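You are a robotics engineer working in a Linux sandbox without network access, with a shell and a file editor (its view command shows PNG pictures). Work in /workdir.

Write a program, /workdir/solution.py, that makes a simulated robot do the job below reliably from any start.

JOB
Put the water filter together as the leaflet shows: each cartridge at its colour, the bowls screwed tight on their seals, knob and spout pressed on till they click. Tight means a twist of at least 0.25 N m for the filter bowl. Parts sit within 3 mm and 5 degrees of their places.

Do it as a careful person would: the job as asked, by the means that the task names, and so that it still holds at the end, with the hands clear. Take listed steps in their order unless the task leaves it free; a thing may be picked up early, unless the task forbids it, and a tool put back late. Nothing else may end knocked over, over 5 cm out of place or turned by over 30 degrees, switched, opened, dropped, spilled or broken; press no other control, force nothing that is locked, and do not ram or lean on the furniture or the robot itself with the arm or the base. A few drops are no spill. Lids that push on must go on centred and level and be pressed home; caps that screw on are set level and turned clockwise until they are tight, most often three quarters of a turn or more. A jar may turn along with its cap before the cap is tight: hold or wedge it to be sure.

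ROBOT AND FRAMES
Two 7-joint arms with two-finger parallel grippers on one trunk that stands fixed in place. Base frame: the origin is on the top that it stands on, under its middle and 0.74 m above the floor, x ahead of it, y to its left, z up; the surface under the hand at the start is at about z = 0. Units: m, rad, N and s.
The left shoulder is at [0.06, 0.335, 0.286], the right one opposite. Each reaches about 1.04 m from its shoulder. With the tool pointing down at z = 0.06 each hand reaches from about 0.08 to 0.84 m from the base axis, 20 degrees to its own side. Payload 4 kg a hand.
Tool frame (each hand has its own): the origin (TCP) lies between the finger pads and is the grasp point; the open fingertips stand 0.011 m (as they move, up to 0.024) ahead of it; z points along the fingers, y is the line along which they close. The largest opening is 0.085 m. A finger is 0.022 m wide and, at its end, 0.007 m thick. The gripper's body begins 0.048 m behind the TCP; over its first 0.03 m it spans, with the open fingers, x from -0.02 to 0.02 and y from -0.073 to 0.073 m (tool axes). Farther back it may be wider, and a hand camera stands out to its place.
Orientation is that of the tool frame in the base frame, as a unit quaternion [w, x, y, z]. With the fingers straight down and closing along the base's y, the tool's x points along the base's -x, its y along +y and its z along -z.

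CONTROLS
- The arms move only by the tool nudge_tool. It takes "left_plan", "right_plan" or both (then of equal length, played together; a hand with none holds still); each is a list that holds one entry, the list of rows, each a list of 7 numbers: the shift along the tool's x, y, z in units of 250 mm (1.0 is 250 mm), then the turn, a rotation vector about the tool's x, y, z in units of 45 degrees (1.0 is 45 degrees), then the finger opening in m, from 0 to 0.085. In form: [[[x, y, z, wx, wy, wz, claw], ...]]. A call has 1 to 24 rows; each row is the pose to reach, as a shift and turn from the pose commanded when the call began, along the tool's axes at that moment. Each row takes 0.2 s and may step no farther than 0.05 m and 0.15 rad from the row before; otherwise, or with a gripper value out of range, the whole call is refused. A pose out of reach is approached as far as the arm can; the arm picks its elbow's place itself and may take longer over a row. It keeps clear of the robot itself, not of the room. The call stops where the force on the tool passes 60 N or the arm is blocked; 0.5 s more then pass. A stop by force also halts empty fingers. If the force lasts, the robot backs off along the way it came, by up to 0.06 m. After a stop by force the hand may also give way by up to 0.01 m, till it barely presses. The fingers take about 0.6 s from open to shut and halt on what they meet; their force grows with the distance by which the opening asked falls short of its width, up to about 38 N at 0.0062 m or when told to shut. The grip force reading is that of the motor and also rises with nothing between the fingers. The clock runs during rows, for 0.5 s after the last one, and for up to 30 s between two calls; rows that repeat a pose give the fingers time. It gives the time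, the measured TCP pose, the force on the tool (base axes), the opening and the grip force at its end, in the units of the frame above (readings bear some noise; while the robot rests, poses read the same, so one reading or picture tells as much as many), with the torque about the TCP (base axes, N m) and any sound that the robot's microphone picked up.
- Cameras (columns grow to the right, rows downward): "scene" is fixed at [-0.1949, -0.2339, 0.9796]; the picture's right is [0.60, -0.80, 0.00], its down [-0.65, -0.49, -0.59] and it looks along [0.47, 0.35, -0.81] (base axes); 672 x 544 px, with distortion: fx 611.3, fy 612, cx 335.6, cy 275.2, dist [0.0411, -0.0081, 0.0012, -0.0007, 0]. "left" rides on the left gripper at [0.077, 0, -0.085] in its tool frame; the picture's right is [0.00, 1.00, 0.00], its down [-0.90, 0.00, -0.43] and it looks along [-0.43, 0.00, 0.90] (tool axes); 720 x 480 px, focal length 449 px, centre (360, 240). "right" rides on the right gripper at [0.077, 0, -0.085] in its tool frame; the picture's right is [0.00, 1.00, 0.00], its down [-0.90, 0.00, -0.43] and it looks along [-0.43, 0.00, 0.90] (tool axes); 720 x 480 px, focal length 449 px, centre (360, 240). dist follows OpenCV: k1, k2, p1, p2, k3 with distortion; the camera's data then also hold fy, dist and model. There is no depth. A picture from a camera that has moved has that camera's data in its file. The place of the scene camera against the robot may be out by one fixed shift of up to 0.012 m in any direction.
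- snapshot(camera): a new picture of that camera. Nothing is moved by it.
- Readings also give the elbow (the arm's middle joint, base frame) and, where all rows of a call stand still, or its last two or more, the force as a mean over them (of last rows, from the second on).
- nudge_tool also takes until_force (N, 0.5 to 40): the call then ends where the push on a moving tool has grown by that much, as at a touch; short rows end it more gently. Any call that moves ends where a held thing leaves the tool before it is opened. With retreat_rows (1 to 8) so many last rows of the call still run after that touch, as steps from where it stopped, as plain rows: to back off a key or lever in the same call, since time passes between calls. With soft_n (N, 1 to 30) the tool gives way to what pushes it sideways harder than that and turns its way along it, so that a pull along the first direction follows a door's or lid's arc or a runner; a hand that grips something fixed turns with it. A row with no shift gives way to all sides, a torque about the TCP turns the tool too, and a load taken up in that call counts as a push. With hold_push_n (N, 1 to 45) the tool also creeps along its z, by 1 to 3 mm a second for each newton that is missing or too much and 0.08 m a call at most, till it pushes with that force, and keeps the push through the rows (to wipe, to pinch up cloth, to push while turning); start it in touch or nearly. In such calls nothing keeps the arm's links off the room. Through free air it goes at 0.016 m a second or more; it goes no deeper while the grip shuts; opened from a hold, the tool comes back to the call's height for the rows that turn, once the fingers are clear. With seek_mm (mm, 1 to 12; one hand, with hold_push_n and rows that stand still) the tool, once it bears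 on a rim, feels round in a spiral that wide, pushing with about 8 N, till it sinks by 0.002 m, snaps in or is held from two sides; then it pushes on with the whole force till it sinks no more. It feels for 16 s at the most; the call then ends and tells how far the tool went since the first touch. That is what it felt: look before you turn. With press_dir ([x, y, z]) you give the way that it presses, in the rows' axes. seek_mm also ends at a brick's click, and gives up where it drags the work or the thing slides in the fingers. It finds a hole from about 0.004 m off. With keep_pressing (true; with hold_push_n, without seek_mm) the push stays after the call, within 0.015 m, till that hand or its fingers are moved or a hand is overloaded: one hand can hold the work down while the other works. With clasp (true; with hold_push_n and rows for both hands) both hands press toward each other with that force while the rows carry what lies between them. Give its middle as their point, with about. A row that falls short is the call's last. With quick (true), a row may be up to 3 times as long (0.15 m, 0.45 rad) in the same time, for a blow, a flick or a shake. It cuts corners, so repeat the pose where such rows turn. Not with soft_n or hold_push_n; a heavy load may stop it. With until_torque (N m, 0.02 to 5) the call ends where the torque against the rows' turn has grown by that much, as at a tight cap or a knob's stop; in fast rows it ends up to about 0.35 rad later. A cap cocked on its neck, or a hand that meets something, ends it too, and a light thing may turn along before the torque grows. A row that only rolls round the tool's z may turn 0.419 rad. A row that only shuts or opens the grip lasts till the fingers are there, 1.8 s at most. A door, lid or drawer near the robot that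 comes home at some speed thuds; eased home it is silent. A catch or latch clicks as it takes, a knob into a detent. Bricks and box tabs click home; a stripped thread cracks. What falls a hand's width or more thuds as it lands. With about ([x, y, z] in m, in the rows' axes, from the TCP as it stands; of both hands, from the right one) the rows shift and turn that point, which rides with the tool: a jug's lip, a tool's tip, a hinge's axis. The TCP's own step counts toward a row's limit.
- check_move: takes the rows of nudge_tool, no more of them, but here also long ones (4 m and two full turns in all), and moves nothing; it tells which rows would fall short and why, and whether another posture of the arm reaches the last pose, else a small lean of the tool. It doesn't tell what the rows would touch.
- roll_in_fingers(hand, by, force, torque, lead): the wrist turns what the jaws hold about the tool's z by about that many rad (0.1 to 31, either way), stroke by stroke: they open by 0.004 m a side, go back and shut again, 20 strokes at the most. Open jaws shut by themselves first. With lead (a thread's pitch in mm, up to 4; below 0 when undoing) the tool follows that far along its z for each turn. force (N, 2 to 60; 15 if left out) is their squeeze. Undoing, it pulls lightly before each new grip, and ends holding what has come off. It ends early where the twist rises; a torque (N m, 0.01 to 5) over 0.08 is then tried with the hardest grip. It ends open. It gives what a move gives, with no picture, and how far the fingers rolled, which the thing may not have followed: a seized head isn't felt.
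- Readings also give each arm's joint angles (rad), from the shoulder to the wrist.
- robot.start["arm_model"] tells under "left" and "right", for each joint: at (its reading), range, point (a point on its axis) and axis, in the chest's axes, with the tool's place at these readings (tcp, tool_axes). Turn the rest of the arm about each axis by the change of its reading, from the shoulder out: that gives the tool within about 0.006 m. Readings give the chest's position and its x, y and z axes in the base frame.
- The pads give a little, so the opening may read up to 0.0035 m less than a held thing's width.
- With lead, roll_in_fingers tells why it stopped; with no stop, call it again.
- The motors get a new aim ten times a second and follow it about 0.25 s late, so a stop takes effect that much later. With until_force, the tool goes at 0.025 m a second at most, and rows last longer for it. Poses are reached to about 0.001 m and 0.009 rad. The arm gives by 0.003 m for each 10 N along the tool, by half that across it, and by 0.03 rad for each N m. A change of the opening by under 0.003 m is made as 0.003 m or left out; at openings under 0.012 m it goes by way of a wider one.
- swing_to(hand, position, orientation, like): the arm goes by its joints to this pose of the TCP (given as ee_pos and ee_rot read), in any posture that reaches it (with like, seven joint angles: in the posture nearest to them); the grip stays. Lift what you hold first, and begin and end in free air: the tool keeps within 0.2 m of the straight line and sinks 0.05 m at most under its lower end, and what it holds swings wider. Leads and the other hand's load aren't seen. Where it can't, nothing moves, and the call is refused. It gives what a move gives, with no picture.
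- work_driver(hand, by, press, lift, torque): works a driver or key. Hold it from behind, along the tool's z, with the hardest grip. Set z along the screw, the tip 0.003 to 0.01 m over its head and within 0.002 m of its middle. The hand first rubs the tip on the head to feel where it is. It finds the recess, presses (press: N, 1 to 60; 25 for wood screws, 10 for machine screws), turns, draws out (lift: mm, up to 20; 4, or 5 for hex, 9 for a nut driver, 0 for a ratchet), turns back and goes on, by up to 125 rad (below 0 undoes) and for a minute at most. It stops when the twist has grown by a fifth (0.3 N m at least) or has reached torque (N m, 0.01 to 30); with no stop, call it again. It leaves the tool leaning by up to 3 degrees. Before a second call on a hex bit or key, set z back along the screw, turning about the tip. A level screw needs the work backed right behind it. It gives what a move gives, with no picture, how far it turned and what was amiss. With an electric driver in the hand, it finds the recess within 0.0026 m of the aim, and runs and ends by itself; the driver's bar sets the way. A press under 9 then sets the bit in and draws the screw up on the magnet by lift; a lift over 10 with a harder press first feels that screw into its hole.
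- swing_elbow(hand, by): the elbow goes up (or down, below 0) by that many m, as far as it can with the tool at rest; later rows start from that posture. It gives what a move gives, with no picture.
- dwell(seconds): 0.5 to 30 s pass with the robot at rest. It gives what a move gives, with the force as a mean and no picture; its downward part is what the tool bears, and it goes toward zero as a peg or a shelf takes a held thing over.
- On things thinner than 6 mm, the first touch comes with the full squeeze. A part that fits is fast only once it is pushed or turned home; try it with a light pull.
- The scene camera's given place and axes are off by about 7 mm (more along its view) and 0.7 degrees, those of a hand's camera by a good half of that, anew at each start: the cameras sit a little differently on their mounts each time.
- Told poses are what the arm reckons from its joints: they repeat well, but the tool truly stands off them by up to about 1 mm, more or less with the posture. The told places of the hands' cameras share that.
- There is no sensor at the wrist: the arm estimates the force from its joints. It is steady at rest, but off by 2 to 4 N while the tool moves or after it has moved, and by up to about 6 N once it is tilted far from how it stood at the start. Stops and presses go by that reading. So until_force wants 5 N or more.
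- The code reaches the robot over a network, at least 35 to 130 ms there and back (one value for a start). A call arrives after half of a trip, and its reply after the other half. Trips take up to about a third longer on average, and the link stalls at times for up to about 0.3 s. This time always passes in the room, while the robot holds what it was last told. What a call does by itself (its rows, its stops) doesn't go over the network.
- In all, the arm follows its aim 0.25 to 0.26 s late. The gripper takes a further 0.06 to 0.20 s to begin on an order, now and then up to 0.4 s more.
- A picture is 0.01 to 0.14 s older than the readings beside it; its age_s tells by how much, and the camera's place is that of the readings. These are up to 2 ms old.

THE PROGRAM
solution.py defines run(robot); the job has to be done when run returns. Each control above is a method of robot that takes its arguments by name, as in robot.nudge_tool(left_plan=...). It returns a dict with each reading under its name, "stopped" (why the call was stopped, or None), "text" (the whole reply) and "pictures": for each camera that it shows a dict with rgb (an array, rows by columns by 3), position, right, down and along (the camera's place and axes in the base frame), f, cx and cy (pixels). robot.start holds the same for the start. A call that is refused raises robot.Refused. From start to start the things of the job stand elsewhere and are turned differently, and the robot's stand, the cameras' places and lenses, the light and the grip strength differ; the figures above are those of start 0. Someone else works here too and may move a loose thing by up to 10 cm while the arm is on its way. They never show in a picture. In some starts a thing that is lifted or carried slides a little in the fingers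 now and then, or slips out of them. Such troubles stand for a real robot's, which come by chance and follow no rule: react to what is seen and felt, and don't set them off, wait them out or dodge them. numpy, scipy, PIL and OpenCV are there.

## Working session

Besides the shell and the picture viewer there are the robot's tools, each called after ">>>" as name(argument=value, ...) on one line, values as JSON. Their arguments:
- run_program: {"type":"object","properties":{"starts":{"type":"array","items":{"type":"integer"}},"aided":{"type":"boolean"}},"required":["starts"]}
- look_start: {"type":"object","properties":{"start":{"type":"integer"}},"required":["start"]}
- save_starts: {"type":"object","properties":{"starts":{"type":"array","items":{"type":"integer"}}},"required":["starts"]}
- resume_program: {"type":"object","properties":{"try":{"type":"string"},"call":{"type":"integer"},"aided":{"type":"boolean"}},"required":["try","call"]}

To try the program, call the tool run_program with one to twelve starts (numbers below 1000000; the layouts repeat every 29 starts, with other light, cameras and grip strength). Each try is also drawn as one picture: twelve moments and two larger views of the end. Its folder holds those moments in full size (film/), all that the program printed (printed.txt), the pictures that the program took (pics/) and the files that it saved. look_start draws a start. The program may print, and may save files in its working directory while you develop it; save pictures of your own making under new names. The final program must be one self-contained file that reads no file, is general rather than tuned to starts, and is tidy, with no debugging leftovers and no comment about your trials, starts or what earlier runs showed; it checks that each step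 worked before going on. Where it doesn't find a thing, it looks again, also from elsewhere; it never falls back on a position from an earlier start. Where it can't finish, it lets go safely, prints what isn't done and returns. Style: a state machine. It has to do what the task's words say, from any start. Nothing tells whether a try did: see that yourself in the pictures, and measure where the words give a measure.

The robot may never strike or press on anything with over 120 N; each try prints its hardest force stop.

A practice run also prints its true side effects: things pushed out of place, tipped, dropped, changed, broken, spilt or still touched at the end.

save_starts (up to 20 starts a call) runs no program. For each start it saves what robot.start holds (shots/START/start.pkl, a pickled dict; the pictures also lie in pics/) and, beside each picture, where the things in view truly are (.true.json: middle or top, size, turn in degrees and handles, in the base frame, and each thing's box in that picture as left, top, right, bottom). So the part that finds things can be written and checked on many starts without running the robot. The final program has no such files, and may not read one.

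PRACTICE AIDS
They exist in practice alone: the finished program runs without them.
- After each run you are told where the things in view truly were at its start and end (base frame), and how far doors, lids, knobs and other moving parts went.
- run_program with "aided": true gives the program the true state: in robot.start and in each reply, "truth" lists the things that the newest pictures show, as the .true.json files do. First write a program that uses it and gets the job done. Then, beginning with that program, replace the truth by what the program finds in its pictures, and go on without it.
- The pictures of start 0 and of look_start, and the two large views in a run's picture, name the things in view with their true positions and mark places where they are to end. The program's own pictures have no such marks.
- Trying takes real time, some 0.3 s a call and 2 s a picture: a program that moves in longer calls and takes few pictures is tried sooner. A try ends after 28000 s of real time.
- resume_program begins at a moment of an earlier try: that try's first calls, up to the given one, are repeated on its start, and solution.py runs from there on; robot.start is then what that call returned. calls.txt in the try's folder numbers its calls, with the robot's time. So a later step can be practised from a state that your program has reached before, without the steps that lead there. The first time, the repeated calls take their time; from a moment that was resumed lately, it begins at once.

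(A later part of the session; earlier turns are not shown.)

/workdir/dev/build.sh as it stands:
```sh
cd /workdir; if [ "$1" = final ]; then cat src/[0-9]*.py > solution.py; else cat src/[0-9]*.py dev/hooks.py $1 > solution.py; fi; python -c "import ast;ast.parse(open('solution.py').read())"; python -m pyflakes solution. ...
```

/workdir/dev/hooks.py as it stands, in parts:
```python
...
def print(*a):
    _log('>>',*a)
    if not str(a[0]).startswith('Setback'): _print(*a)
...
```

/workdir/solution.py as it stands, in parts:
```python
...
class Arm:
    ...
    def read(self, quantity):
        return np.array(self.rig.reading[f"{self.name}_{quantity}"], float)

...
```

>>> run_program(starts=[616,567,582,511,586,559,596,601])

```text
start 616: the program ran to its end; ended at 278 s after 148 calls; force stops 0; side effects: none; picture: runs/096_start616/film.png
truly, at the start (base frame, m): rubber seal middle [0.199, 0.261, 0.023], turned -73.0 degrees; white cartridge middle [0.376, 0.329, 0.052], turned -126.0 degrees; rubber seal middle [0.223, 0.185, 0.023], turned -73.0 degrees; green cartridge middle [0.306, 0.456, 0.052], turned -162.0 degrees; rubber seal middle [0.246, 0.108, 0.023], turned -73.0 degrees; black cartridge middle [0.107, 0.252, 0.052], turned -118.0 degrees; filter bowl middle [0.221, -0.154, 0.028], turned 71.0 degrees; filter bowl middle [0.526, -0.27, 0.028], turned 55.0 degrees; filter bowl middle [0.39, -0.273, 0.028], turned -12.0 degrees; spout middle [0.277, 0.009, 0.086], turned 17.0 degrees; tap knob middle [0.181, -0.068, 0.013], turned -82.0 degrees; leaflet middle [0.629, 0.124, 0.133], turned -79.0 degrees; parts board middle [0.232, 0.154, 0.016], turned -73.0 degrees
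truly, at the end (base frame, m): rubber seal middle [0.199, 0.262, 0.023], turned -73.0 degrees; white cartridge middle [0.376, 0.329, 0.052], turned -126.0 degrees; rubber seal middle [0.222, 0.185, 0.023], turned -73.0 degrees; green cartridge middle [0.306, 0.456, 0.052], turned -162.0 degrees; rubber seal middle [0.246, 0.109, 0.023], turned -73.0 degrees; black cartridge middle [0.107, 0.252, 0.052], turned -118.0 degrees; filter bowl middle [0.221, -0.154, 0.028], turned 71.0 degrees; filter bowl middle [0.526, -0.27, 0.028], turned 55.0 degrees; filter bowl middle [0.39, -0.273, 0.028], turned -12.0 degrees; spout middle [0.385, -0.035, 0.111], turned -90.0 degrees; tap knob middle [0.181, -0.068, 0.013], turned -82.0 degrees
The water filter is put together.
setbacks 0

start 567: the program ran to its end; ended at 335 s after 207 calls; force stops 0; side effects: none; picture: runs/096_start567/film.png
truly, at the start (base frame, m): rubber seal middle [0.404, -0.135, 0.023], turned 1.0 degrees; white cartridge middle [0.325, 0.113, 0.052], turned -33.0 degrees; rubber seal middle [0.484, -0.133, 0.023], turned 1.0 degrees; green cartridge middle [0.253, 0.111, 0.052], turned -177.0 degrees; rubber seal middle [0.564, -0.132, 0.023], turned 1.0 degrees; black cartridge middle [0.263, -0.131, 0.052], turned 59.0 degrees; filter bowl middle [0.668, -0.269, 0.028], turned -2.0 degrees; filter bowl middle [0.781, 0.087, 0.028], turned 165.0 degrees; filter bowl middle [0.982, 0.056, 0.028], turned -58.0 degrees; spout middle [0.668, -0.13, 0.086], turned 91.0 degrees; tap knob middle [0.744, -0.143, 0.013], turned 157.0 degrees; parts board middle [0.516, -0.133, 0.016], turned 1.0 degrees; leaflet middle [0.523, 0.31, 0.133], turned 3.0 degrees
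truly, at the end (base frame, m): rubber seal middle [0.511, 0.044, 0.037], turned 0.0 degrees; white cartridge middle [0.325, 0.113, 0.052], turned -33.0 degrees; rubber seal middle [0.483, -0.133, 0.023], turned 1.0 degrees; green cartridge middle [0.253, 0.111, 0.052], turned -177.0 degrees; rubber seal middle [0.563, -0.132, 0.023], turned 1.0 degrees; black cartridge middle [0.263, -0.131, 0.052], turned 59.0 degrees; filter bowl middle [0.668, -0.269, 0.028], turned -2.0 degrees; filter bowl middle [0.781, 0.087, 0.028], turned 165.0 degrees; filter bowl middle [0.982, 0.056, 0.028], turned -58.0 degrees; spout middle [0.684, 0.035, 0.111], turned -2.0 degrees; tap knob middle [0.744, -0.143, 0.013], turned 157.0 degrees; leaflet middle [0.523, 0.31, 0.133], turned 3.0 degrees
The water filter is put together.
setbacks 0

start 582: the program ran to its end; ended at 265 s after 136 calls; force stops 0; side effects: none; picture: runs/096_start582/film.png
truly, at the start (base frame, m): rubber seal middle [0.237, 0.281, 0.023], turned -99.0 degrees; white cartridge middle [0.369, 0.466, 0.052], turned -106.0 degrees; rubber seal middle [0.224, 0.202, 0.023], turned -99.0 degrees; green cartridge middle [0.449, 0.367, 0.052], turned -94.0 degrees; rubber seal middle [0.212, 0.123, 0.023], turned -99.0 degrees; black cartridge middle [0.283, 0.43, 0.052], turned -21.0 degrees; filter bowl middle [0.271, -0.188, 0.028], turned -39.0 degrees; filter bowl middle [0.538, -0.117, 0.028], turned 99.0 degrees; filter bowl middle [0.438, -0.242, 0.028], turned -37.0 degrees; spout middle [0.196, 0.02, 0.086], turned -9.0 degrees; leaflet middle [0.648, 0.191, 0.133], turned -83.0 degrees; parts board middle [0.219, 0.17, 0.016], turned -99.0 degrees
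truly, at the end (base frame, m): rubber seal middle [0.237, 0.281, 0.023], turned -99.0 degrees; white cartridge middle [0.369, 0.466, 0.052], turned -106.0 degrees; rubber seal middle [0.225, 0.202, 0.023], turned -99.0 degrees; green cartridge middle [0.449, 0.367, 0.052], turned -94.0 degrees; rubber seal middle [0.212, 0.123, 0.023], turned -99.0 degrees; black cartridge middle [0.283, 0.43, 0.052], turned -21.0 degrees; filter bowl middle [0.271, -0.188, 0.028], turned -39.0 degrees; filter bowl middle [0.538, -0.117, 0.028], turned 99.0 degrees; filter bowl middle [0.438, -0.242, 0.028], turned -37.0 degrees; spout middle [0.385, 0.015, 0.111], turned -91.0 degrees; tap knob middle [0.205, -0.09, 0.013], turned -5.0 degrees
The water filter is put together.
setbacks 1

start 511: the program ran to its end; ended at 312 s after 193 calls; force stops 0; side effects: none; picture: runs/096_start511/film.png
truly, at the start (base frame, m): rubber seal middle [0.214, 0.311, 0.023], turned -97.0 degrees; white cartridge middle [0.44, 0.396, 0.052], turned 45.0 degrees; rubber seal middle [0.205, 0.232, 0.023], turned -97.0 degrees; green cartridge middle [0.228, 0.422, 0.052], turned -130.0 degrees; rubber seal middle [0.196, 0.152, 0.023], turned -97.0 degrees; filter bowl middle [0.31, -0.119, 0.028], turned -58.0 degrees; filter bowl middle [0.439, -0.175, 0.028], turned 7.0 degrees; filter bowl middle [0.321, -0.288, 0.028], turned 128.0 degrees; spout middle [0.184, 0.049, 0.086], turned -7.0 degrees; leaflet middle [0.612, 0.123, 0.133], turned -91.0 degrees
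truly, at the end (base frame, m): rubber seal middle [0.214, 0.311, 0.023], turned -96.0 degrees; white cartridge middle [0.44, 0.396, 0.052], turned 45.0 degrees; rubber seal middle [0.345, 0.19, 0.037], turned -99.0 degrees; green cartridge middle [0.228, 0.422, 0.052], turned -130.0 degrees; rubber seal middle [0.197, 0.152, 0.023], turned -96.0 degrees; filter bowl middle [0.31, -0.119, 0.028], turned -58.0 degrees; filter bowl middle [0.439, -0.175, 0.028], turned 7.0 degrees; filter bowl middle [0.321, -0.288, 0.028], turned 128.0 degrees; spout middle [0.335, 0.015, 0.111], turned -91.0 degrees; tap knob middle [0.094, 0.05, 0.013], turned 7.0 degrees
The water filter is put together.
setbacks 1

start 586: the program ran to its end; ended at 271 s after 138 calls; force stops 0; side effects: none; picture: runs/096_start586/film.png
truly, at the start (base frame, m): rubber seal middle [0.19, 0.288, 0.023], turned -85.0 degrees; rubber seal middle [0.197, 0.208, 0.023], turned -85.0 degrees; green cartridge middle [0.392, 0.544, 0.052], turned -153.0 degrees; rubber seal middle [0.205, 0.128, 0.023], turned -85.0 degrees; black cartridge middle [0.241, 0.379, 0.052], turned 33.0 degrees; filter bowl middle [0.07, -0.171, 0.028], turned 171.0 degrees; filter bowl middle [0.437, -0.146, 0.028], turned 107.0 degrees; filter bowl middle [0.498, -0.262, 0.028], turned -174.0 degrees; spout middle [0.215, 0.024, 0.086], turned 5.0 degrees; tap knob middle [0.099, 0.01, 0.013], turned 119.0 degrees; leaflet middle [0.568, 0.175, 0.133], turned -78.0 degrees; parts board middle [0.2, 0.176, 0.016], turned -85.0 degrees
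truly, at the end (base frame, m): rubber seal middle [0.19, 0.288, 0.023], turned -85.0 degrees; white cartridge middle [0.322, 0.459, 0.052], turned 26.0 degrees; rubber seal middle [0.197, 0.208, 0.023], turned -85.0 degrees; green cartridge middle [0.392, 0.544, 0.052], turned -153.0 degrees; rubber seal middle [0.205, 0.129, 0.023], turned -85.0 degrees; black cartridge middle [0.241, 0.379, 0.052], turned 33.0 degrees; filter bowl middle [0.07, -0.171, 0.028], turned 171.0 degrees; filter bowl middle [0.437, -0.146, 0.028], turned 107.0 degrees; filter bowl middle [0.498, -0.262, 0.028], turned -174.0 degrees; spout middle [0.335, -0.035, 0.111], turned -89.0 degrees; tap knob middle [0.099, 0.01, 0.013], turned 119.0 degrees
The water filter is put together.
setbacks 1

start 559: the program ran to its end; ended at 360 s after 189 calls; force stops 0; side effects: none; picture: runs/096_start559/film.png
truly, at the start (base frame, m): rubber seal middle [0.214, 0.263, 0.023], turned -85.0 degrees; white cartridge middle [0.383, 0.316, 0.052], turned -134.0 degrees; rubber seal middle [0.221, 0.184, 0.023], turned -85.0 degrees; green cartridge middle [0.409, 0.404, 0.052], turned 55.0 degrees; rubber seal middle [0.228, 0.104, 0.023], turned -85.0 degrees; black cartridge middle [0.31, 0.386, 0.052], turned 16.0 degrees; filter bowl middle [0.266, -0.226, 0.028], turned -54.0 degrees; filter bowl middle [0.467, -0.219, 0.028], turned -97.0 degrees; filter bowl middle [0.364, -0.365, 0.028], turned -116.0 degrees; spout middle [0.238, 0.0, 0.086], turned 5.0 degrees; tap knob middle [0.287, -0.044, 0.013], turned -3.0 degrees; leaflet middle [0.598, 0.139, 0.133], turned -78.0 degrees; parts board middle [0.224, 0.152, 0.016], turned -85.0 degrees
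truly, at the end (base frame, m): rubber seal middle [0.214, 0.263, 0.023], turned -85.0 degrees; rubber seal middle [0.221, 0.183, 0.023], turned -85.0 degrees; rubber seal middle [0.394, 0.14, 0.037], turned -72.0 degrees; filter bowl middle [0.266, -0.226, 0.028], turned -54.0 degrees; filter bowl middle [0.467, -0.219, 0.028], turned -97.0 degrees; filter bowl middle [0.364, -0.365, 0.028], turned -116.0 degrees; spout middle [0.385, -0.035, 0.111], turned -90.0 degrees; tap knob middle [0.287, -0.044, 0.013], turned -3.0 degrees
The water filter is put together.
setbacks 0

start 596: the program ran to its end; ended at 291 s after 156 calls; force stops 0; side effects: none; picture: runs/096_start596/film.png
truly, at the start (base frame, m): rubber seal middle [0.404, -0.135, 0.023], turned 1.0 degrees; white cartridge middle [0.325, 0.113, 0.052], turned -33.0 degrees; rubber seal middle [0.484, -0.133, 0.023], turned 1.0 degrees; green cartridge middle [0.253, 0.111, 0.052], turned -177.0 degrees; rubber seal middle [0.564, -0.132, 0.023], turned 1.0 degrees; black cartridge middle [0.263, -0.131, 0.052], turned 59.0 degrees; filter bowl middle [0.668, -0.269, 0.028], turned -2.0 degrees; filter bowl middle [0.781, 0.087, 0.028], turned 165.0 degrees; filter bowl middle [0.982, 0.056, 0.028], turned -58.0 degrees; spout middle [0.668, -0.13, 0.086], turned 91.0 degrees; tap knob middle [0.744, -0.143, 0.013], turned 157.0 degrees; leaflet middle [0.523, 0.31, 0.133], turned 3.0 degrees; parts board middle [0.516, -0.133, 0.016], turned 1.0 degrees
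truly, at the end (base frame, m): rubber seal middle [0.403, -0.135, 0.023], turned 1.0 degrees; white cartridge middle [0.325, 0.113, 0.052], turned -33.0 degrees; rubber seal middle [0.483, -0.133, 0.023], turned 1.0 degrees; green cartridge middle [0.253, 0.111, 0.052], turned -177.0 degrees; rubber seal middle [0.563, -0.132, 0.023], turned 1.0 degrees; black cartridge middle [0.263, -0.131, 0.052], turned 59.0 degrees; filter bowl middle [0.668, -0.269, 0.028], turned -2.0 degrees; filter bowl middle [0.781, 0.087, 0.028], turned 165.0 degrees; filter bowl middle [0.982, 0.056, 0.028], turned -58.0 degrees; spout middle [0.684, 0.035, 0.111], turned -3.0 degrees; tap knob middle [0.744, -0.143, 0.013], turned 157.0 degrees; leaflet middle [0.523, 0.31, 0.133], turned 3.0 degrees
The water filter is put together.
setbacks 1

start 601: the program ran to its end; ended at 374 s after 206 calls; force stops 0; side effects: none; picture: runs/096_start601/film.png
truly, at the start (base frame, m): rubber seal middle [0.217, 0.276, 0.023], turned -86.0 degrees; white cartridge middle [0.484, 0.329, 0.052], turned 94.0 degrees; rubber seal middle [0.223, 0.196, 0.023], turned -86.0 degrees; green cartridge middle [0.348, 0.44, 0.052], turned 0.0 degrees; rubber seal middle [0.229, 0.116, 0.023], turned -86.0 degrees; black cartridge middle [0.223, 0.401, 0.052], turned -150.0 degrees; filter bowl middle [0.119, -0.098, 0.028], turned 147.0 degrees; filter bowl middle [0.508, -0.167, 0.028], turned 55.0 degrees; filter bowl middle [0.36, -0.239, 0.028], turned -61.0 degrees; spout middle [0.237, 0.012, 0.086], turned 4.0 degrees; tap knob middle [0.303, -0.063, 0.013], turned -167.0 degrees; leaflet middle [0.629, 0.155, 0.133], turned -93.0 degrees; parts board middle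 [0.226, 0.164, 0.016], turned -86.0 degrees
truly, at the end (base frame, m): rubber seal middle [0.217, 0.276, 0.023], turned -86.0 degrees; white cartridge middle [0.484, 0.329, 0.052], turned 94.0 degrees; rubber seal middle [0.223, 0.196, 0.023], turned -86.0 degrees; green cartridge middle [0.348, 0.44, 0.052], turned 0.0 degrees; rubber seal middle [0.394, 0.14, 0.037], turned -73.0 degrees; black cartridge middle [0.223, 0.401, 0.052], turned -150.0 degrees; filter bowl middle [0.119, -0.098, 0.028], turned 147.0 degrees; filter bowl middle [0.508, -0.167, 0.028], turned 55.0 degrees; filter bowl middle [0.36, -0.239, 0.028], turned -61.0 degrees; spout middle [0.385, -0.035, 0.111], turned -89.0 degrees; tap knob middle [0.303, -0.063, 0.013], turned -167.0 degrees
The water filter is put together.
setbacks 1
```

```bash
cd /workdir; sh dev/build.sh final; python dev/lint.py; cp solution.py dev/final_097.py; for d in runs/096_*; do echo $d; grep -h "BELIEF\|look_round\|>> Set" $d/log.txt | cut -c1-170; done; diff dev/final_094.py solution.py
```

```text
lines 2548 longest 120
runs/096_start511
 124.7 BELIEF SHIFTED [-97.0, 1.0, 0.0] [0.097 0.159]
 219.4 >> Setback in examine: the pictures of the spout don't agree.
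 235.0 look_round pics 3 leaflet moved [5.0, -1.0, -0.0] board moved [0.081 0.006] from first [0.    0.001]
runs/096_start559
 149.8 BELIEF SHIFTED [48.0, -76.0, 0.0] [0.09  0.232]
 169.1 look_round pics 3 leaflet moved [9.0, -2.0, 0.0] board moved [0.089 0.228] from first [0.001 0.003]
runs/096_start567
 186.9 BELIEF SHIFTED [52.0, -60.0, 0.0] [0.079 0.161]
 204.0 look_round pics 2 leaflet moved [-2.0, 4.0, 0.0] board moved [0.08  0.168] from first [0.004 0.006]
runs/096_start582
 135.0 BELIEF SHIFTED [23.0, 49.0, 0.0] [0.054 0.107]
 160.6 >> Setback in examine: the pictures of the spout don't agree.
 181.0 look_round pics 3 leaflet moved [6.0, -7.0, 0.0] board moved [0.053 0.098] from first [0.003 0.008]
runs/096_start586
 144.1 BELIEF SHIFTED [-45.0, -31.0, 0.0] [0.055 0.348]
 166.5 >> Setback in examine: the pictures of the spout don't agree.
 190.5 look_round pics 3 leaflet moved [2.0, -3.0, 1.0] board moved [0.055 0.353] from first [0.001 0.005]
runs/096_start596
 159.4 BELIEF SHIFTED [60.0, -20.0, 0.0] [0.063 0.007]
 182.1 >> Setback in examine: the pictures of the spout don't agree.
 194.5 look_round pics 3 leaflet moved [2.0, -4.0, -0.0] board moved [0.064 0.007] from first [0.001 0.   ]
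runs/096_start601
 135.5 BELIEF SHIFTED [90.0, 2.0, 0.0] [0.09  0.119]
 268.8 >> Setback in examine: the pictures of the spout don't agree.
 289.0 look_round pics 3 leaflet moved [-4.0, 8.0, -0.0] board moved [0.08  0.004] from first [0.003 0.011]
runs/096_start616
 156.8 BELIEF SHIFTED [62.0, -14.0, 0.0] [0.064 0.028]
 178.0 look_round pics 3 leaflet moved [-3.0, -1.0, -1.0] board moved [0.068 0.036] from first [0.005 0.008]
633a634
>     layers["pine"] = plain * ramp(-purple, 0.03, 0.07) * ramp(light, -0.1, 0.15) * ramp(cold, 0.7, 0.4)
909c910
< BOARD_END = np.array([-0.118, 0.0, 0.0])
---
> BOARD_END, BOARD_MIDDLE = np.array([-0.118, 0.0, 0.0]), np.array([0.032, 0.0, 0.0])
926c927,928
< BOARD_EDGES = [rectangle((-0.118, -0.036), (0.182, 0.036), BOARD_TOP)] + [disc(boss, 0.0212, 0.025) for boss in BOSSES]
---
> BOARD_PLANK = [rectangle((-0.118, -0.036), (0.182, 0.036), BOARD_TOP)]
> BOARD_EDGES = BOARD_PLANK + [disc(boss, 0.0212, 0.025) for boss in BOSSES]
1115,1126c1117,1145
< def find_board(views, seals):
<     """The board lies under the row of seals, and its edges tell at which end the holder is."""
<     found = []
<     for first, second in itertools.permutations([origin(seal) * [1, 1, 0] for seal in seals], 2):
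<         for a, b in itertools.combinations(BOSSES, 2):
<             if abs(norm(second - first) - norm(b - a)) < 0.006:
<                 board = pose(first, spin(heading(second - first))) @ pose(-a)
<                 held = sum(min(norm(origin(inverse(board) @ seal)[:2] - boss[:2]) for boss in BOSSES) < 0.006
<                            for seal in seals)
<                 board, share = fit_board(views, board, reach=0.008)
<                 found.append((held + share, board))
<     return max(found, key=lambda item: item[0], default=(0.0, None))[1]
---
> def plank_poses(views, solids):
>     """Rough poses of the board, wherever the views show wood that is lighter than the table's."""
>     woods = [cv2.blur(view.layers["pine"] * view.clear(solids), (41, 41))[::4, ::4] > 0.35 for view in views]
>     spots = np.vstack([view.at_height(4 * np.argwhere(wood)[:, ::-1], BOARD_TOP) for view, wood in zip(views, woods)])
>     spots = np.unique(np.round(spots / 0.008), axis=0) * [0.008, 0.008, 0.0]
>     middles = pose(spots[::len(spots) // 800 + 1, None], spin(np.arange(60) * np.pi / 60))
>     return middles.reshape(-1, 4, 4) @ pose(-BOARD_MIDDLE)
> 
> 
> def find_board(views, solids, before=None):
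>     """The seals on its bosses tell which way round the board lies; later on, it lies much as it did before."""
>     def merits(frames):
>         match, shown = pooled(views, "pine", BOARD_PLANK, frames, 0.007, solids)
>         return match * shown / (shown + 0.3)
> 
>     planks = plank_poses(views, solids)
>     if not len(planks) or (merit := merits(planks)).max() < 0.38:
>         return None
>     if before is not None and merit.max() < merits(before[None])[0] + 0.05:
>         return before
>     stages = [(BOARD_PLANK, "pine", reach) for reach in (0.008, 0.004)]
>     plank = fit(views, stages, planks[merit.argmax()], FLAT_PLAY, solids)[0]
>     ways = np.stack([plank, plank @ pose(2 * BOARD_MIDDLE, spin(np.pi))])
>     if before is None:
>         rows = ways[:, None] @ pose(np.array(BOSSES) + SHOULDER * UP)
>         votes = np.array([pooled(views, "red", SEAL.outline, row, 0.003, solids)[0].mean() for row in rows])
>     else:
>         votes = axis(ways, 0) @ axis(before, 0)
>     return fit_board(views, ways[votes.argmax()], solids)[0] if np.ptp(votes) > 0.25 else None
1557c1576
<         self.board = find_board(views, [part.frame for part in self.known() if part.kind is SEAL])
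---
>         self.board = find_board(views, self.clutter(Part(BOWL)))
1561c1580
<     def follow_board(self, views):
---
>     def move_board(self, board):
1562a1582,1586
>         if self.spout.frame is not None and self.in_holder(self.spout.frame):
>             self.spout.frame = board @ inverse(self.board) @ self.spout.frame
>         self.board = board
> 
>     def follow_board(self, views):
1567,1569c1591,1600
<             if self.in_holder(self.spout.frame):
<                 self.spout.frame = board @ inverse(self.board) @ self.spout.frame
<             self.board = board
---
>             self.move_board(board)
> 
>     def follow_props(self, views):
>         """Takes in where views from high up show the leaflet and the board; returns whether they show both."""
>         leaflet, board = find_leaflet(views, self.head), find_board(views, self.clutter(Part(BOWL)), self.board)
>         if seen := leaflet is not None and apart(leaflet, self.leaflet)[0] < 0.07:
>             self.leaflet = leaflet
>         if board is not None:
>             self.move_board(board)
>         return seen and board is not None
1848c1879
<         self.setbacks, self.fallen = 0, False
---
>         self.setbacks = 0
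1871d1901
<         self.fallen = part.kind in CYLINDERS
1972,1974c2002,2003
<     def follow_leaflet(self):
<         """A heavy part that falls against the leaflet pushes it aside."""
<         self.fallen = False
---
>     def look_round(self):
>         """Where a part has gone astray, the leaflet or the board may have been pushed aside as well."""
1976,1978c2005
<             leaflet = find_leaflet(views, self.scene.head)
<             if leaflet is not None and apart(leaflet, self.scene.leaflet)[0] < 0.07:
<                 self.scene.leaflet = leaflet
---
>             if self.scene.follow_props(views):
2062c2089
<             return self.follow_leaflet if self.fallen else self.search
---
>             return self.look_round
2086c2113
<                 return self.choose
---
>                 return self.look_round
```

```bash
cd /workdir && cmp solution.py dev/final_097.py && echo same && wc -l solution.py && python -c "import ast;ast.parse(open('solution.py').read());print('ok')" && ls
```

```text
same
2548 solution.py
ok
dev
pics
runs
shots
solution.py
src
start0
view
```

>>> run_program(starts=[621,622,623,624,625,626,627,628,629,630,631,632], aided=false)

```text
start 621: the program ran to its end; ended at 1141 s after 543 calls; force stops 0; side effects: none; picture: runs/097_start621/film.png
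truly, at the start (base frame, m): rubber seal middle [0.264, 0.299, 0.023], turned -101.0 degrees; white cartridge middle [0.476, 0.371, 0.052], turned 97.0 degrees; rubber seal middle [0.248, 0.221, 0.023], turned -101.0 degrees; green cartridge middle [0.357, 0.407, 0.052], turned 12.0 degrees; rubber seal middle [0.232, 0.143, 0.023], turned -101.0 degrees; black cartridge middle [0.155, 0.408, 0.052], turned 152.0 degrees; filter bowl middle [0.298, -0.161, 0.028], turned -67.0 degrees; filter bowl middle [0.44, -0.117, 0.028], turned -92.0 degrees; filter bowl middle [0.342, -0.285, 0.028], turned 51.0 degrees; spout middle [0.211, 0.04, 0.086], turned -11.0 degrees; tap knob middle [0.202, -0.133, 0.013], turned -31.0 degrees; leaflet middle [0.653, -0.015, 0.133], turned -91.0 degrees; parts board middle [0.241, 0.19, 0.016], turned -101.0 degrees
truly, at the end (base frame, m): rubber seal middle [0.394, 0.052, 0.037], turned -109.0 degrees; white cartridge middle [0.395, 0.227, 0.086], turned 81.0 degrees; rubber seal middle [0.394, 0.228, 0.037], turned -87.0 degrees; green cartridge middle [0.395, 0.141, 0.086], turned -47.0 degrees; rubber seal middle [0.394, 0.14, 0.037], turned -148.0 degrees; black cartridge middle [0.395, 0.052, 0.086], turned -27.0 degrees; filter bowl middle [0.395, 0.14, 0.093], turned 145.0 degrees; filter bowl middle [0.395, 0.228, 0.093], turned 9.0 degrees; filter bowl middle [0.395, 0.052, 0.093], turned -156.0 degrees; spout middle [0.385, -0.035, 0.111], turned -90.0 degrees; tap knob middle [0.368, -0.035, 0.055], turned -10.0 degrees
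The water filter is put together.

start 622: the program ran to its end; ended at 1282 s after 614 calls; force stops 0; side effects: none; picture: runs/097_start622/film.png
truly, at the start (base frame, m): rubber seal middle [0.223, 0.294, 0.023], turned -89.0 degrees; white cartridge middle [0.472, 0.33, 0.052], turned 44.0 degrees; rubber seal middle [0.224, 0.214, 0.023], turned -89.0 degrees; green cartridge middle [0.493, 0.493, 0.052], turned -13.0 degrees; rubber seal middle [0.226, 0.134, 0.023], turned -89.0 degrees; black cartridge middle [0.291, 0.415, 0.052], turned 48.0 degrees; filter bowl middle [0.238, -0.195, 0.028], turned -83.0 degrees; filter bowl middle [0.503, -0.17, 0.028], turned 93.0 degrees; filter bowl middle [0.407, -0.308, 0.028], turned 59.0 degrees; spout middle [0.228, 0.029, 0.086], turned 1.0 degrees; tap knob middle [0.188, -0.081, 0.013], turned 13.0 degrees; leaflet middle [0.627, 0.164, 0.133], turned -92.0 degrees; parts board middle [0.225, 0.182, 0.016], turned -89.0 degrees
truly, at the end (base frame, m): rubber seal middle [0.395, 0.052, 0.037], turned -96.0 degrees; white cartridge middle [0.395, 0.228, 0.086], turned 27.0 degrees; rubber seal middle [0.395, 0.228, 0.037], turned -89.0 degrees; green cartridge middle [0.394, 0.14, 0.086], turned -66.0 degrees; rubber seal middle [0.396, 0.14, 0.037], turned -136.0 degrees; black cartridge middle [0.395, 0.053, 0.086], turned -13.0 degrees; filter bowl middle [0.395, 0.14, 0.093], turned 145.0 degrees; filter bowl middle [0.395, 0.228, 0.093], turned -4.0 degrees; filter bowl middle [0.395, 0.052, 0.093], turned -145.0 degrees; spout middle [0.385, -0.035, 0.111], turned -90.0 degrees; tap knob middle [0.368, -0.035, 0.055], turned 29.0 degrees
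Setback in pick: the bowl is not where it was.
The water filter is put together.

start 623: the program ran to its end; ended at 1326 s after 640 calls; force stops 0; side effects: none; picture: runs/097_start623/film.png
truly, at the start (base frame, m): rubber seal middle [0.29, 0.309, 0.023], turned -111.0 degrees; white cartridge middle [0.435, 0.384, 0.052], turned 87.0 degrees; rubber seal middle [0.261, 0.234, 0.023], turned -111.0 degrees; green cartridge middle [0.417, 0.494, 0.052], turned -51.0 degrees; rubber seal middle [0.233, 0.159, 0.023], turned -111.0 degrees; black cartridge middle [0.299, 0.41, 0.052], turned 10.0 degrees; filter bowl middle [0.183, -0.127, 0.028], turned 106.0 degrees; filter bowl middle [0.408, -0.152, 0.028], turned -84.0 degrees; filter bowl middle [0.455, -0.331, 0.028], turned -115.0 degrees; spout middle [0.195, 0.062, 0.086], turned -21.0 degrees; tap knob middle [0.234, -0.02, 0.013], turned 180.0 degrees; leaflet middle [0.602, 0.199, 0.133], turned -95.0 degrees; parts board middle [0.25, 0.204, 0.016], turned -111.0 degrees
truly, at the end (base frame, m): rubber seal middle [0.395, 0.052, 0.037], turned -129.0 degrees; white cartridge middle [0.395, 0.229, 0.086], turned 58.0 degrees; rubber seal middle [0.394, 0.228, 0.037], turned -104.0 degrees; green cartridge middle [0.395, 0.141, 0.086], turned -99.0 degrees; rubber seal middle [0.394, 0.14, 0.037], turned -106.0 degrees; black cartridge middle [0.395, 0.053, 0.086], turned -48.0 degrees; filter bowl middle [0.395, 0.14, 0.093], turned 148.0 degrees; filter bowl middle [0.395, 0.228, 0.093], turned 171.0 degrees; filter bowl middle [0.395, 0.052, 0.093], turned 127.0 degrees; spout middle [0.385, -0.035, 0.111], turned -90.0 degrees; tap knob middle [0.368,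 -0.035, 0.055], turned 1.0 degrees
Setback in check: the seal at the green neck does not sit right.
Setback in bring: the part slipped out of the left hand.
The water filter is put together.

start 624: the program ran to its end; ended at 1336 s after 649 calls; force stops 0; side effects: none; picture: runs/097_start624/film.png
truly, at the start (base frame, m): rubber seal middle [0.186, 0.337, 0.023], turned -75.0 degrees; white cartridge middle [0.406, 0.452, 0.052], turned 46.0 degrees; rubber seal middle [0.207, 0.26, 0.023], turned -75.0 degrees; green cartridge middle [0.533, 0.547, 0.052], turned -144.0 degrees; rubber seal middle [0.228, 0.182, 0.023], turned -75.0 degrees; black cartridge middle [0.212, 0.464, 0.052], turned 14.0 degrees; filter bowl middle [0.311, -0.138, 0.028], turned 150.0 degrees; filter bowl middle [0.605, -0.127, 0.028], turned -57.0 degrees; filter bowl middle [0.438, -0.266, 0.028], turned -39.0 degrees; spout middle [0.255, 0.082, 0.086], turned 15.0 degrees; tap knob middle [0.157, 0.034, 0.013], turned -166.0 degrees; leaflet middle [0.641, 0.221, 0.133], turned -85.0 degrees; parts board middle [0.215, 0.229, 0.016], turned -75.0 degrees
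truly, at the end (base frame, m): rubber seal middle [0.395, 0.152, 0.037], turned 72.0 degrees; white cartridge middle [0.395, 0.328, 0.086], turned 38.0 degrees; rubber seal middle [0.395, 0.328, 0.037], turned -84.0 degrees; green cartridge middle [0.395, 0.24, 0.086], turned 178.0 degrees; rubber seal middle [0.395, 0.239, 0.037], turned -135.0 degrees; black cartridge middle [0.394, 0.152, 0.086], turned 61.0 degrees; filter bowl middle [0.395, 0.328, 0.093], turned -155.0 degrees; filter bowl middle [0.395, 0.24, 0.093], turned 153.0 degrees; filter bowl middle [0.395, 0.152, 0.093], turned 175.0 degrees; spout middle [0.385, 0.065, 0.111], turned -90.0 degrees; tap knob middle [0.368, 0.065, 0.055], turned 161.0 degrees
Setback in check: the seal at the white neck does not sit right.
Setback in pick: the fingers met something on their way to the bowl.
Setback in pick: the fingers met something on their way to the bowl.
Setback in pick: the fingers met something on their way to the bowl.
Setback in pick: the fingers met something on their way to the bowl.
The water filter is put together.

start 625: the program ran to its end; ended at 1182 s after 643 calls; force stops 0; side effects: none; picture: runs/097_start625/film.png
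truly, at the start (base frame, m): rubber seal middle [0.404, -0.135, 0.023], turned 1.0 degrees; white cartridge middle [0.325, 0.113, 0.052], turned -33.0 degrees; rubber seal middle [0.484, -0.133, 0.023], turned 1.0 degrees; green cartridge middle [0.253, 0.111, 0.052], turned -177.0 degrees; rubber seal middle [0.564, -0.132, 0.023], turned 1.0 degrees; black cartridge middle [0.263, -0.131, 0.052], turned 59.0 degrees; filter bowl middle [0.668, -0.269, 0.028], turned -2.0 degrees; filter bowl middle [0.781, 0.087, 0.028], turned 165.0 degrees; filter bowl middle [0.982, 0.056, 0.028], turned -58.0 degrees; spout middle [0.668, -0.13, 0.086], turned 91.0 degrees; tap knob middle [0.744, -0.143, 0.013], turned 157.0 degrees; leaflet middle [0.523, 0.31, 0.133], turned 3.0 degrees; parts board middle [0.516, -0.133, 0.016], turned 1.0 degrees
truly, at the end (base frame, m): rubber seal middle [0.422, 0.046, 0.037], turned -1.0 degrees; white cartridge middle [0.422, 0.044, 0.086], turned -36.0 degrees; rubber seal middle [0.509, 0.045, 0.037], turned 7.0 degrees; green cartridge middle [0.51, 0.045, 0.086], turned -81.0 degrees; rubber seal middle [0.599, 0.045, 0.037], turned 8.0 degrees; black cartridge middle [0.599, 0.045, 0.086], turned 104.0 degrees; filter bowl middle [0.51, 0.045, 0.093], turned 26.0 degrees; filter bowl middle [0.598, 0.045, 0.093], turned 164.0 degrees; filter bowl middle [0.422, 0.045, 0.093], turned -118.0 degrees; spout middle [0.683, 0.035, 0.111], turned -3.0 degrees; tap knob middle [0.685, 0.018, 0.055], turned 164.0 degrees; leaflet middle [0.523, 0.31, 0.133], turned 3.0 degrees
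Setback in plan: no hand can bring the seal to its place.
Setback in pick: the part slipped out of the left hand.
The water filter is put together.

start 626: the program ran to its end; ended at 1310 s after 635 calls; force stops 0; side effects: none; picture: runs/097_start626/film.png
truly, at the start (base frame, m): rubber seal middle [0.231, 0.233, 0.023], turned -89.0 degrees; white cartridge middle [0.284, 0.334, 0.052], turned 51.0 degrees; rubber seal middle [0.233, 0.153, 0.023], turned -89.0 degrees; green cartridge middle [0.423, 0.355, 0.052], turned 46.0 degrees; rubber seal middle [0.234, 0.073, 0.023], turned -89.0 degrees; black cartridge middle [0.13, 0.208, 0.052], turned -69.0 degrees; filter bowl middle [0.217, -0.292, 0.028], turned 117.0 degrees; filter bowl middle [0.51, -0.301, 0.028], turned 22.0 degrees; filter bowl middle [0.366, -0.388, 0.028], turned -6.0 degrees; spout middle [0.236, -0.031, 0.086], turned 1.0 degrees; tap knob middle [0.18, -0.083, 0.013], turned 156.0 degrees; leaflet middle [0.538, 0.022, 0.133], turned -98.0 degrees; parts board middle [0.233, 0.121, 0.016], turned -89.0 degrees
truly, at the end (base frame, m): rubber seal middle [0.344, 0.002, 0.037], turned -99.0 degrees; white cartridge middle [0.345, 0.178, 0.086], turned 113.0 degrees; rubber seal middle [0.344, 0.178, 0.037], turned -115.0 degrees; green cartridge middle [0.345, 0.09, 0.086], turned -2.0 degrees; rubber seal middle [0.345, 0.09, 0.037], turned -134.0 degrees; black cartridge middle [0.345, 0.002, 0.086], turned -99.0 degrees; filter bowl middle [0.345, 0.178, 0.093], turned 180.0 degrees; filter bowl middle [0.345, 0.09, 0.093], turned 9.0 degrees; filter bowl middle [0.345, 0.002, 0.093], turned -176.0 degrees; spout middle [0.335, -0.085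, 0.111], turned -90.0 degrees; tap knob middle [0.318, -0.085, 0.055], turned 178.0 degrees
Setback in pick: the bowl is not where it was.
Setback in pick: the part slipped out of the right hand.
The water filter is put together.

start 627: the program ran to its end; ended at 753 s after 477 calls; force stops 0; side effects: none; picture: runs/097_start627/film.png
truly, at the start (base frame, m): rubber seal middle [0.214, 0.311, 0.023], turned -97.0 degrees; white cartridge middle [0.44, 0.396, 0.052], turned 45.0 degrees; rubber seal middle [0.205, 0.232, 0.023], turned -97.0 degrees; green cartridge middle [0.228, 0.422, 0.052], turned -130.0 degrees; rubber seal middle [0.196, 0.152, 0.023], turned -97.0 degrees; filter bowl middle [0.31, -0.119, 0.028], turned -58.0 degrees; filter bowl middle [0.439, -0.175, 0.028], turned 7.0 degrees; filter bowl middle [0.321, -0.288, 0.028], turned 128.0 degrees; spout middle [0.184, 0.049, 0.086], turned -7.0 degrees; tap knob middle [0.094, 0.05, 0.013], turned 7.0 degrees; leaflet middle [0.612, 0.123, 0.133], turned -91.0 degrees; parts board middle [0.201, 0.2, 0.016], turned -97.0 degrees
truly, at the end (base frame, m): rubber seal middle [0.344, 0.278, 0.037], turned -65.0 degrees; white cartridge middle [0.44, 0.396, 0.052], turned 45.0 degrees; rubber seal middle [0.345, 0.278, 0.042], turned -46.0 degrees; green cartridge middle [0.228, 0.422, 0.052], turned -130.0 degrees; rubber seal middle [0.344, 0.19, 0.037], turned -89.0 degrees; filter bowl middle [0.31, -0.119, 0.028], turned -58.0 degrees; filter bowl middle [0.439, -0.175, 0.028], turned 7.0 degrees; filter bowl middle [0.321, -0.288, 0.028], turned 128.0 degrees; spout middle [0.184, 0.049, 0.086], turned -6.0 degrees; tap knob middle [0.094, 0.05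, 0.013], turned 7.0 degrees
Setback in check: the seal at the white neck does not sit right.
Setback in check: the seal at the white neck does not sit right.
Setback in check: the seal at the white neck does not sit right.
Setback in plan: no hand can bring the seal to its place.
Setback in plan: no hand can bring the seal to its place.
Setback in plan: no hand can bring the seal to its place.
Setback in plan: no hand can bring the seal to its place.
Setback in plan: no hand can bring the seal to its place.
Setback in plan: no hand can bring the seal to its place.
Setback in plan: no hand can bring the seal to its place.
Setback in plan: no hand can bring the seal to its place.
Setback in plan: no hand can bring the seal to its place.
Setback in plan: no hand can bring the seal to its place.
Setback in plan: no hand can bring the seal to its place.
Setback in plan: no hand can bring the seal to its place.
Setback in plan: no hand can bring the seal to its place.
Setback in plan: no hand can bring the seal to its place.
Setback in plan: no hand can bring the seal to its place.
Setback in plan: no hand can bring the seal to its place.
Setback in plan: no hand can bring the seal to its place.
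Setback in plan: no hand can bring the seal to its place.
Not done: seal at the black neck, white cartridge at the white neck, green cartridge at the green neck, black cartridge at the black neck, bowl at the white neck, bowl at the green neck, bowl at the black neck, knob, spout.

start 628: the program ran to its end; ended at 1357 s after 699 calls; force stops 0; side effects: none; picture: runs/097_start628/film.png
truly, at the start (base frame, m): rubber seal middle [0.181, 0.126, 0.023], turned -92.0 degrees; white cartridge middle [0.293, 0.401, 0.052], turned 110.0 degrees; rubber seal middle [0.178, 0.046, 0.023], turned -92.0 degrees; green cartridge middle [0.184, 0.424, 0.052], turned -61.0 degrees; rubber seal middle [0.175, -0.033, 0.023], turned -92.0 degrees; black cartridge middle [0.03, 0.187, 0.052], turned 142.0 degrees; filter bowl middle [0.366, -0.266, 0.028], turned 179.0 degrees; filter bowl middle [0.244, -0.391, 0.028], turned -87.0 degrees; spout middle [0.171, -0.138, 0.086], turned -2.0 degrees; tap knob middle [0.065, -0.083, 0.013], turned 139.0 degrees; leaflet middle [0.528, 0.04, 0.133], turned -84.0 degrees
truly, at the end (base frame, m): rubber seal middle [0.295, 0.178, 0.037], turned -134.0 degrees; white cartridge middle [0.294, 0.178, 0.086], turned 59.0 degrees; rubber seal middle [0.296, 0.09, 0.037], turned -165.0 degrees; green cartridge middle [0.295, 0.09, 0.086], turned -17.0 degrees; rubber seal middle [0.295, 0.002, 0.037], turned -150.0 degrees; black cartridge middle [0.296, 0.002, 0.086], turned 99.0 degrees; filter bowl middle [0.295, 0.002, 0.093], turned -175.0 degrees; filter bowl middle [0.295, 0.178, 0.093], turned -139.0 degrees; filter bowl middle [0.295, 0.09, 0.093], turned -28.0 degrees; spout middle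 [0.285, -0.085, 0.111], turned -90.0 degrees; tap knob middle [0.268, -0.085, 0.055], turned -151.0 degrees
Setback in check: the seal at the white neck does not sit right.
Setback in check: the seal at the black neck does not sit right.
Setback in pick: the fingers met something on their way to the bowl.
Setback in pick: the fingers met something on their way to the bowl.
Setback in pick: the fingers met something on their way to the bowl.
The water filter is put together.

start 629: the program ran to its end; ended at 1025 s after 513 calls; force stops 0; side effects: none; picture: runs/097_start629/film.png
truly, at the start (base frame, m): rubber seal middle [0.724, 0.08, 0.023], turned -177.0 degrees; white cartridge middle [0.821, -0.006, 0.052], turned 60.0 degrees; rubber seal middle [0.645, 0.076, 0.023], turned -177.0 degrees; green cartridge middle [0.881, 0.079, 0.052], turned -16.0 degrees; rubber seal middle [0.565, 0.072, 0.023], turned -177.0 degrees; black cartridge middle [0.808, 0.104, 0.052], turned -119.0 degrees; filter bowl middle [0.214, 0.129, 0.028], turned 74.0 degrees; filter bowl middle [0.296, -0.111, 0.028], turned 14.0 degrees; filter bowl middle [0.147, -0.154, 0.028], turned 15.0 degrees; spout middle [0.46, 0.066, 0.086], turned -87.0 degrees; tap knob middle [0.476, 0.18, 0.013], turned -60.0 degrees; leaflet middle [0.484, -0.302, 0.133], turned 179.0 degrees; parts board middle [0.613, 0.074, 0.016], turned -177.0 degrees
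truly, at the end (base frame, m): rubber seal middle [0.501, -0.046, 0.037], turned 154.0 degrees; white cartridge middle [0.678, -0.046, 0.086], turned 17.0 degrees; rubber seal middle [0.678, -0.045, 0.037], turned 53.0 degrees; green cartridge middle [0.59, -0.044, 0.086], turned -31.0 degrees; rubber seal middle [0.589, -0.046, 0.037], turned 133.0 degrees; black cartridge middle [0.501, -0.045, 0.086], turned 152.0 degrees; filter bowl middle [0.59, -0.045, 0.093], turned 79.0 degrees; filter bowl middle [0.678, -0.045, 0.093], turned -6.0 degrees; filter bowl middle [0.502, -0.045, 0.093], turned 102.0 degrees; spout middle [0.415, -0.035, 0.111], turned -180.0 degrees; tap knob middle [0.415, -0.018, 0.055], turned -88.0 degrees; leaflet middle [0.484, -0.302, 0.133], turned 179.0 degrees
The water filter is put together.

start 630: the program ran to its end; ended at 1303 s after 602 calls; force stops 0; side effects: none; picture: runs/097_start630/film.png
truly, at the start (base frame, m): rubber seal middle [0.217, 0.276, 0.023], turned -86.0 degrees; white cartridge middle [0.484, 0.329, 0.052], turned 94.0 degrees; rubber seal middle [0.223, 0.196, 0.023], turned -86.0 degrees; green cartridge middle [0.348, 0.44, 0.052], turned 0.0 degrees; rubber seal middle [0.229, 0.116, 0.023], turned -86.0 degrees; black cartridge middle [0.223, 0.401, 0.052], turned -150.0 degrees; filter bowl middle [0.119, -0.098, 0.028], turned 147.0 degrees; filter bowl middle [0.508, -0.167, 0.028], turned 55.0 degrees; filter bowl middle [0.36, -0.239, 0.028], turned -61.0 degrees; spout middle [0.237, 0.012, 0.086], turned 4.0 degrees; tap knob middle [0.303, -0.063, 0.013], turned -167.0 degrees; leaflet middle [0.629, 0.155, 0.133], turned -93.0 degrees; parts board middle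 [0.226, 0.164, 0.016], turned -86.0 degrees
truly, at the end (base frame, m): rubber seal middle [0.394, 0.052, 0.037], turned -99.0 degrees; white cartridge middle [0.394, 0.228, 0.086], turned 76.0 degrees; rubber seal middle [0.394, 0.229, 0.037], turned -91.0 degrees; green cartridge middle [0.394, 0.14, 0.086], turned -71.0 degrees; rubber seal middle [0.394, 0.139, 0.037], turned -91.0 degrees; black cartridge middle [0.394, 0.052, 0.086], turned -117.0 degrees; filter bowl middle [0.395, 0.14, 0.093], turned -148.0 degrees; filter bowl middle [0.395, 0.228, 0.093], turned 174.0 degrees; filter bowl middle [0.395, 0.052, 0.093], turned -64.0 degrees; spout middle [0.385, -0.035, 0.111], turned -90.0 degrees; tap knob middle [0.368, -0.035, 0.055], turned -160.0 degrees
Setback in pick: the bowl is not where it was.
The water filter is put together.

start 631: the program ran to its end; ended at 1246 s after 602 calls; force stops 0; side effects: none; picture: runs/097_start631/film.png
truly, at the start (base frame, m): rubber seal middle [0.229, 0.318, 0.023], turned -80.0 degrees; white cartridge middle [0.459, 0.414, 0.052], turned -46.0 degrees; rubber seal middle [0.242, 0.239, 0.023], turned -80.0 degrees; green cartridge middle [0.259, 0.504, 0.052], turned -31.0 degrees; rubber seal middle [0.256, 0.16, 0.023], turned -80.0 degrees; black cartridge middle [0.395, 0.378, 0.052], turned 117.0 degrees; filter bowl middle [0.299, -0.283, 0.028], turned -107.0 degrees; filter bowl middle [0.411, -0.147, 0.028], turned 95.0 degrees; filter bowl middle [0.439, -0.306, 0.028], turned 8.0 degrees; spout middle [0.273, 0.057, 0.086], turned 10.0 degrees; tap knob middle [0.244, -0.132, 0.013], turned -159.0 degrees; leaflet middle [0.621, 0.114, 0.133], turned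 -92.0 degrees; parts board middle [0.248, 0.207, 0.016], turned -80.0 degrees
truly, at the end (base frame, m): rubber seal middle [0.394, 0.052, 0.037], turned -88.0 degrees; white cartridge middle [0.395, 0.227, 0.086], turned -74.0 degrees; rubber seal middle [0.395, 0.228, 0.037], turned -74.0 degrees; green cartridge middle [0.394, 0.14, 0.086], turned -87.0 degrees; rubber seal middle [0.395, 0.139, 0.037], turned -120.0 degrees; black cartridge middle [0.395, 0.052, 0.086], turned 74.0 degrees; filter bowl middle [0.395, 0.14, 0.093], turned 97.0 degrees; filter bowl middle [0.395, 0.228, 0.093], turned -14.0 degrees; filter bowl middle [0.395, 0.052, 0.093], turned 118.0 degrees; spout middle [0.385, -0.034, 0.111], turned -91.0 degrees; tap knob middle [0.368, -0.035, 0.055], turned -147.0 degrees
Setback in bring: the part slipped out of the left hand.
The water filter is put together.

start 632: the program ran to its end; ended at 1229 s after 577 calls; force stops 0; side effects: none; picture: runs/097_start632/film.png
truly, at the start (base frame, m): rubber seal middle [0.145, 0.199, 0.023], turned -74.0 degrees; white cartridge middle [0.275, 0.333, 0.052], turned -109.0 degrees; rubber seal middle [0.167, 0.123, 0.023], turned -74.0 degrees; green cartridge middle [0.206, 0.374, 0.052], turned -95.0 degrees; rubber seal middle [0.19, 0.046, 0.023], turned -74.0 degrees; black cartridge middle [0.295, 0.243, 0.052], turned -132.0 degrees; filter bowl middle [0.208, -0.308, 0.028], turned -85.0 degrees; filter bowl middle [0.515, -0.187, 0.028], turned 124.0 degrees; filter bowl middle [0.45, -0.328, 0.028], turned 161.0 degrees; spout middle [0.219, -0.054, 0.086], turned 16.0 degrees; leaflet middle [0.583, 0.112, 0.133], turned -97.0 degrees
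truly, at the end (base frame, m): rubber seal middle [0.344, 0.002, 0.037], turned -90.0 degrees; white cartridge middle [0.345, 0.179, 0.086], turned -49.0 degrees; rubber seal middle [0.344, 0.178, 0.037], turned -72.0 degrees; green cartridge middle [0.345, 0.091, 0.086], turned -124.0 degrees; rubber seal middle [0.344, 0.09, 0.037], turned -88.0 degrees; black cartridge middle [0.345, 0.003, 0.086], turned -144.0 degrees; filter bowl middle [0.345, 0.09, 0.093], turned -159.0 degrees; filter bowl middle [0.345, 0.178, 0.093], turned 75.0 degrees; filter bowl middle [0.345, 0.002, 0.093], turned -154.0 degrees; spout middle [0.335, -0.084, 0.111], turned -91.0 degrees; tap knob middle [0.318, -0.085, 0.055], turned 141.0 degrees
The water filter is put together.
```

```bash
cd /workdir && ls runs/097_start627 && cat runs/097_start627/printed.txt | head -40 && ls runs/097_start627/pics | wc -l && ls runs/097_start627/film
```

```text
calls.txt
film
film.png
pics
printed.txt
solution.py
Setback in check: the seal at the white neck does not sit right.
Setback in check: the seal at the white neck does not sit right.
Setback in check: the seal at the white neck does not sit right.
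Setback in plan: no hand can bring the seal to its place.
Setback in plan: no hand can bring the seal to its place.
Setback in plan: no hand can bring the seal to its place.
Setback in plan: no hand can bring the seal to its place.
Setback in plan: no hand can bring the seal to its place.
Setback in plan: no hand can bring the seal to its place.
Setback in plan: no hand can bring the seal to its place.
Setback in plan: no hand can bring the seal to its place.
Setback in plan: no hand can bring the seal to its place.
Setback in plan: no hand can bring the seal to its place.
Setback in plan: no hand can bring the seal to its place.
Setback in plan: no hand can bring the seal to its place.
Setback in plan: no hand can bring the seal to its place.
Setback in plan: no hand can bring the seal to its place.
Setback in plan: no hand can bring the seal to its place.
Setback in plan: no hand can bring the seal to its place.
Setback in plan: no hand can bring the seal to its place.
Setback in plan: no hand can bring the seal to its place.
Not done: seal at the black neck, white cartridge at the white neck, green cartridge at the green neck, black cartridge at the black neck, bowl at the white neck, bowl at the green neck, bowl at the black neck, knob, spout.
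176
00_0s.png
01_25s.png
02_84s.png
03_113s.png
04_148s.png
05_187s.png
06_248s.png
07_311s.png
08_386s.png
09_480s.png
10_626s.png
11_753s.png
```

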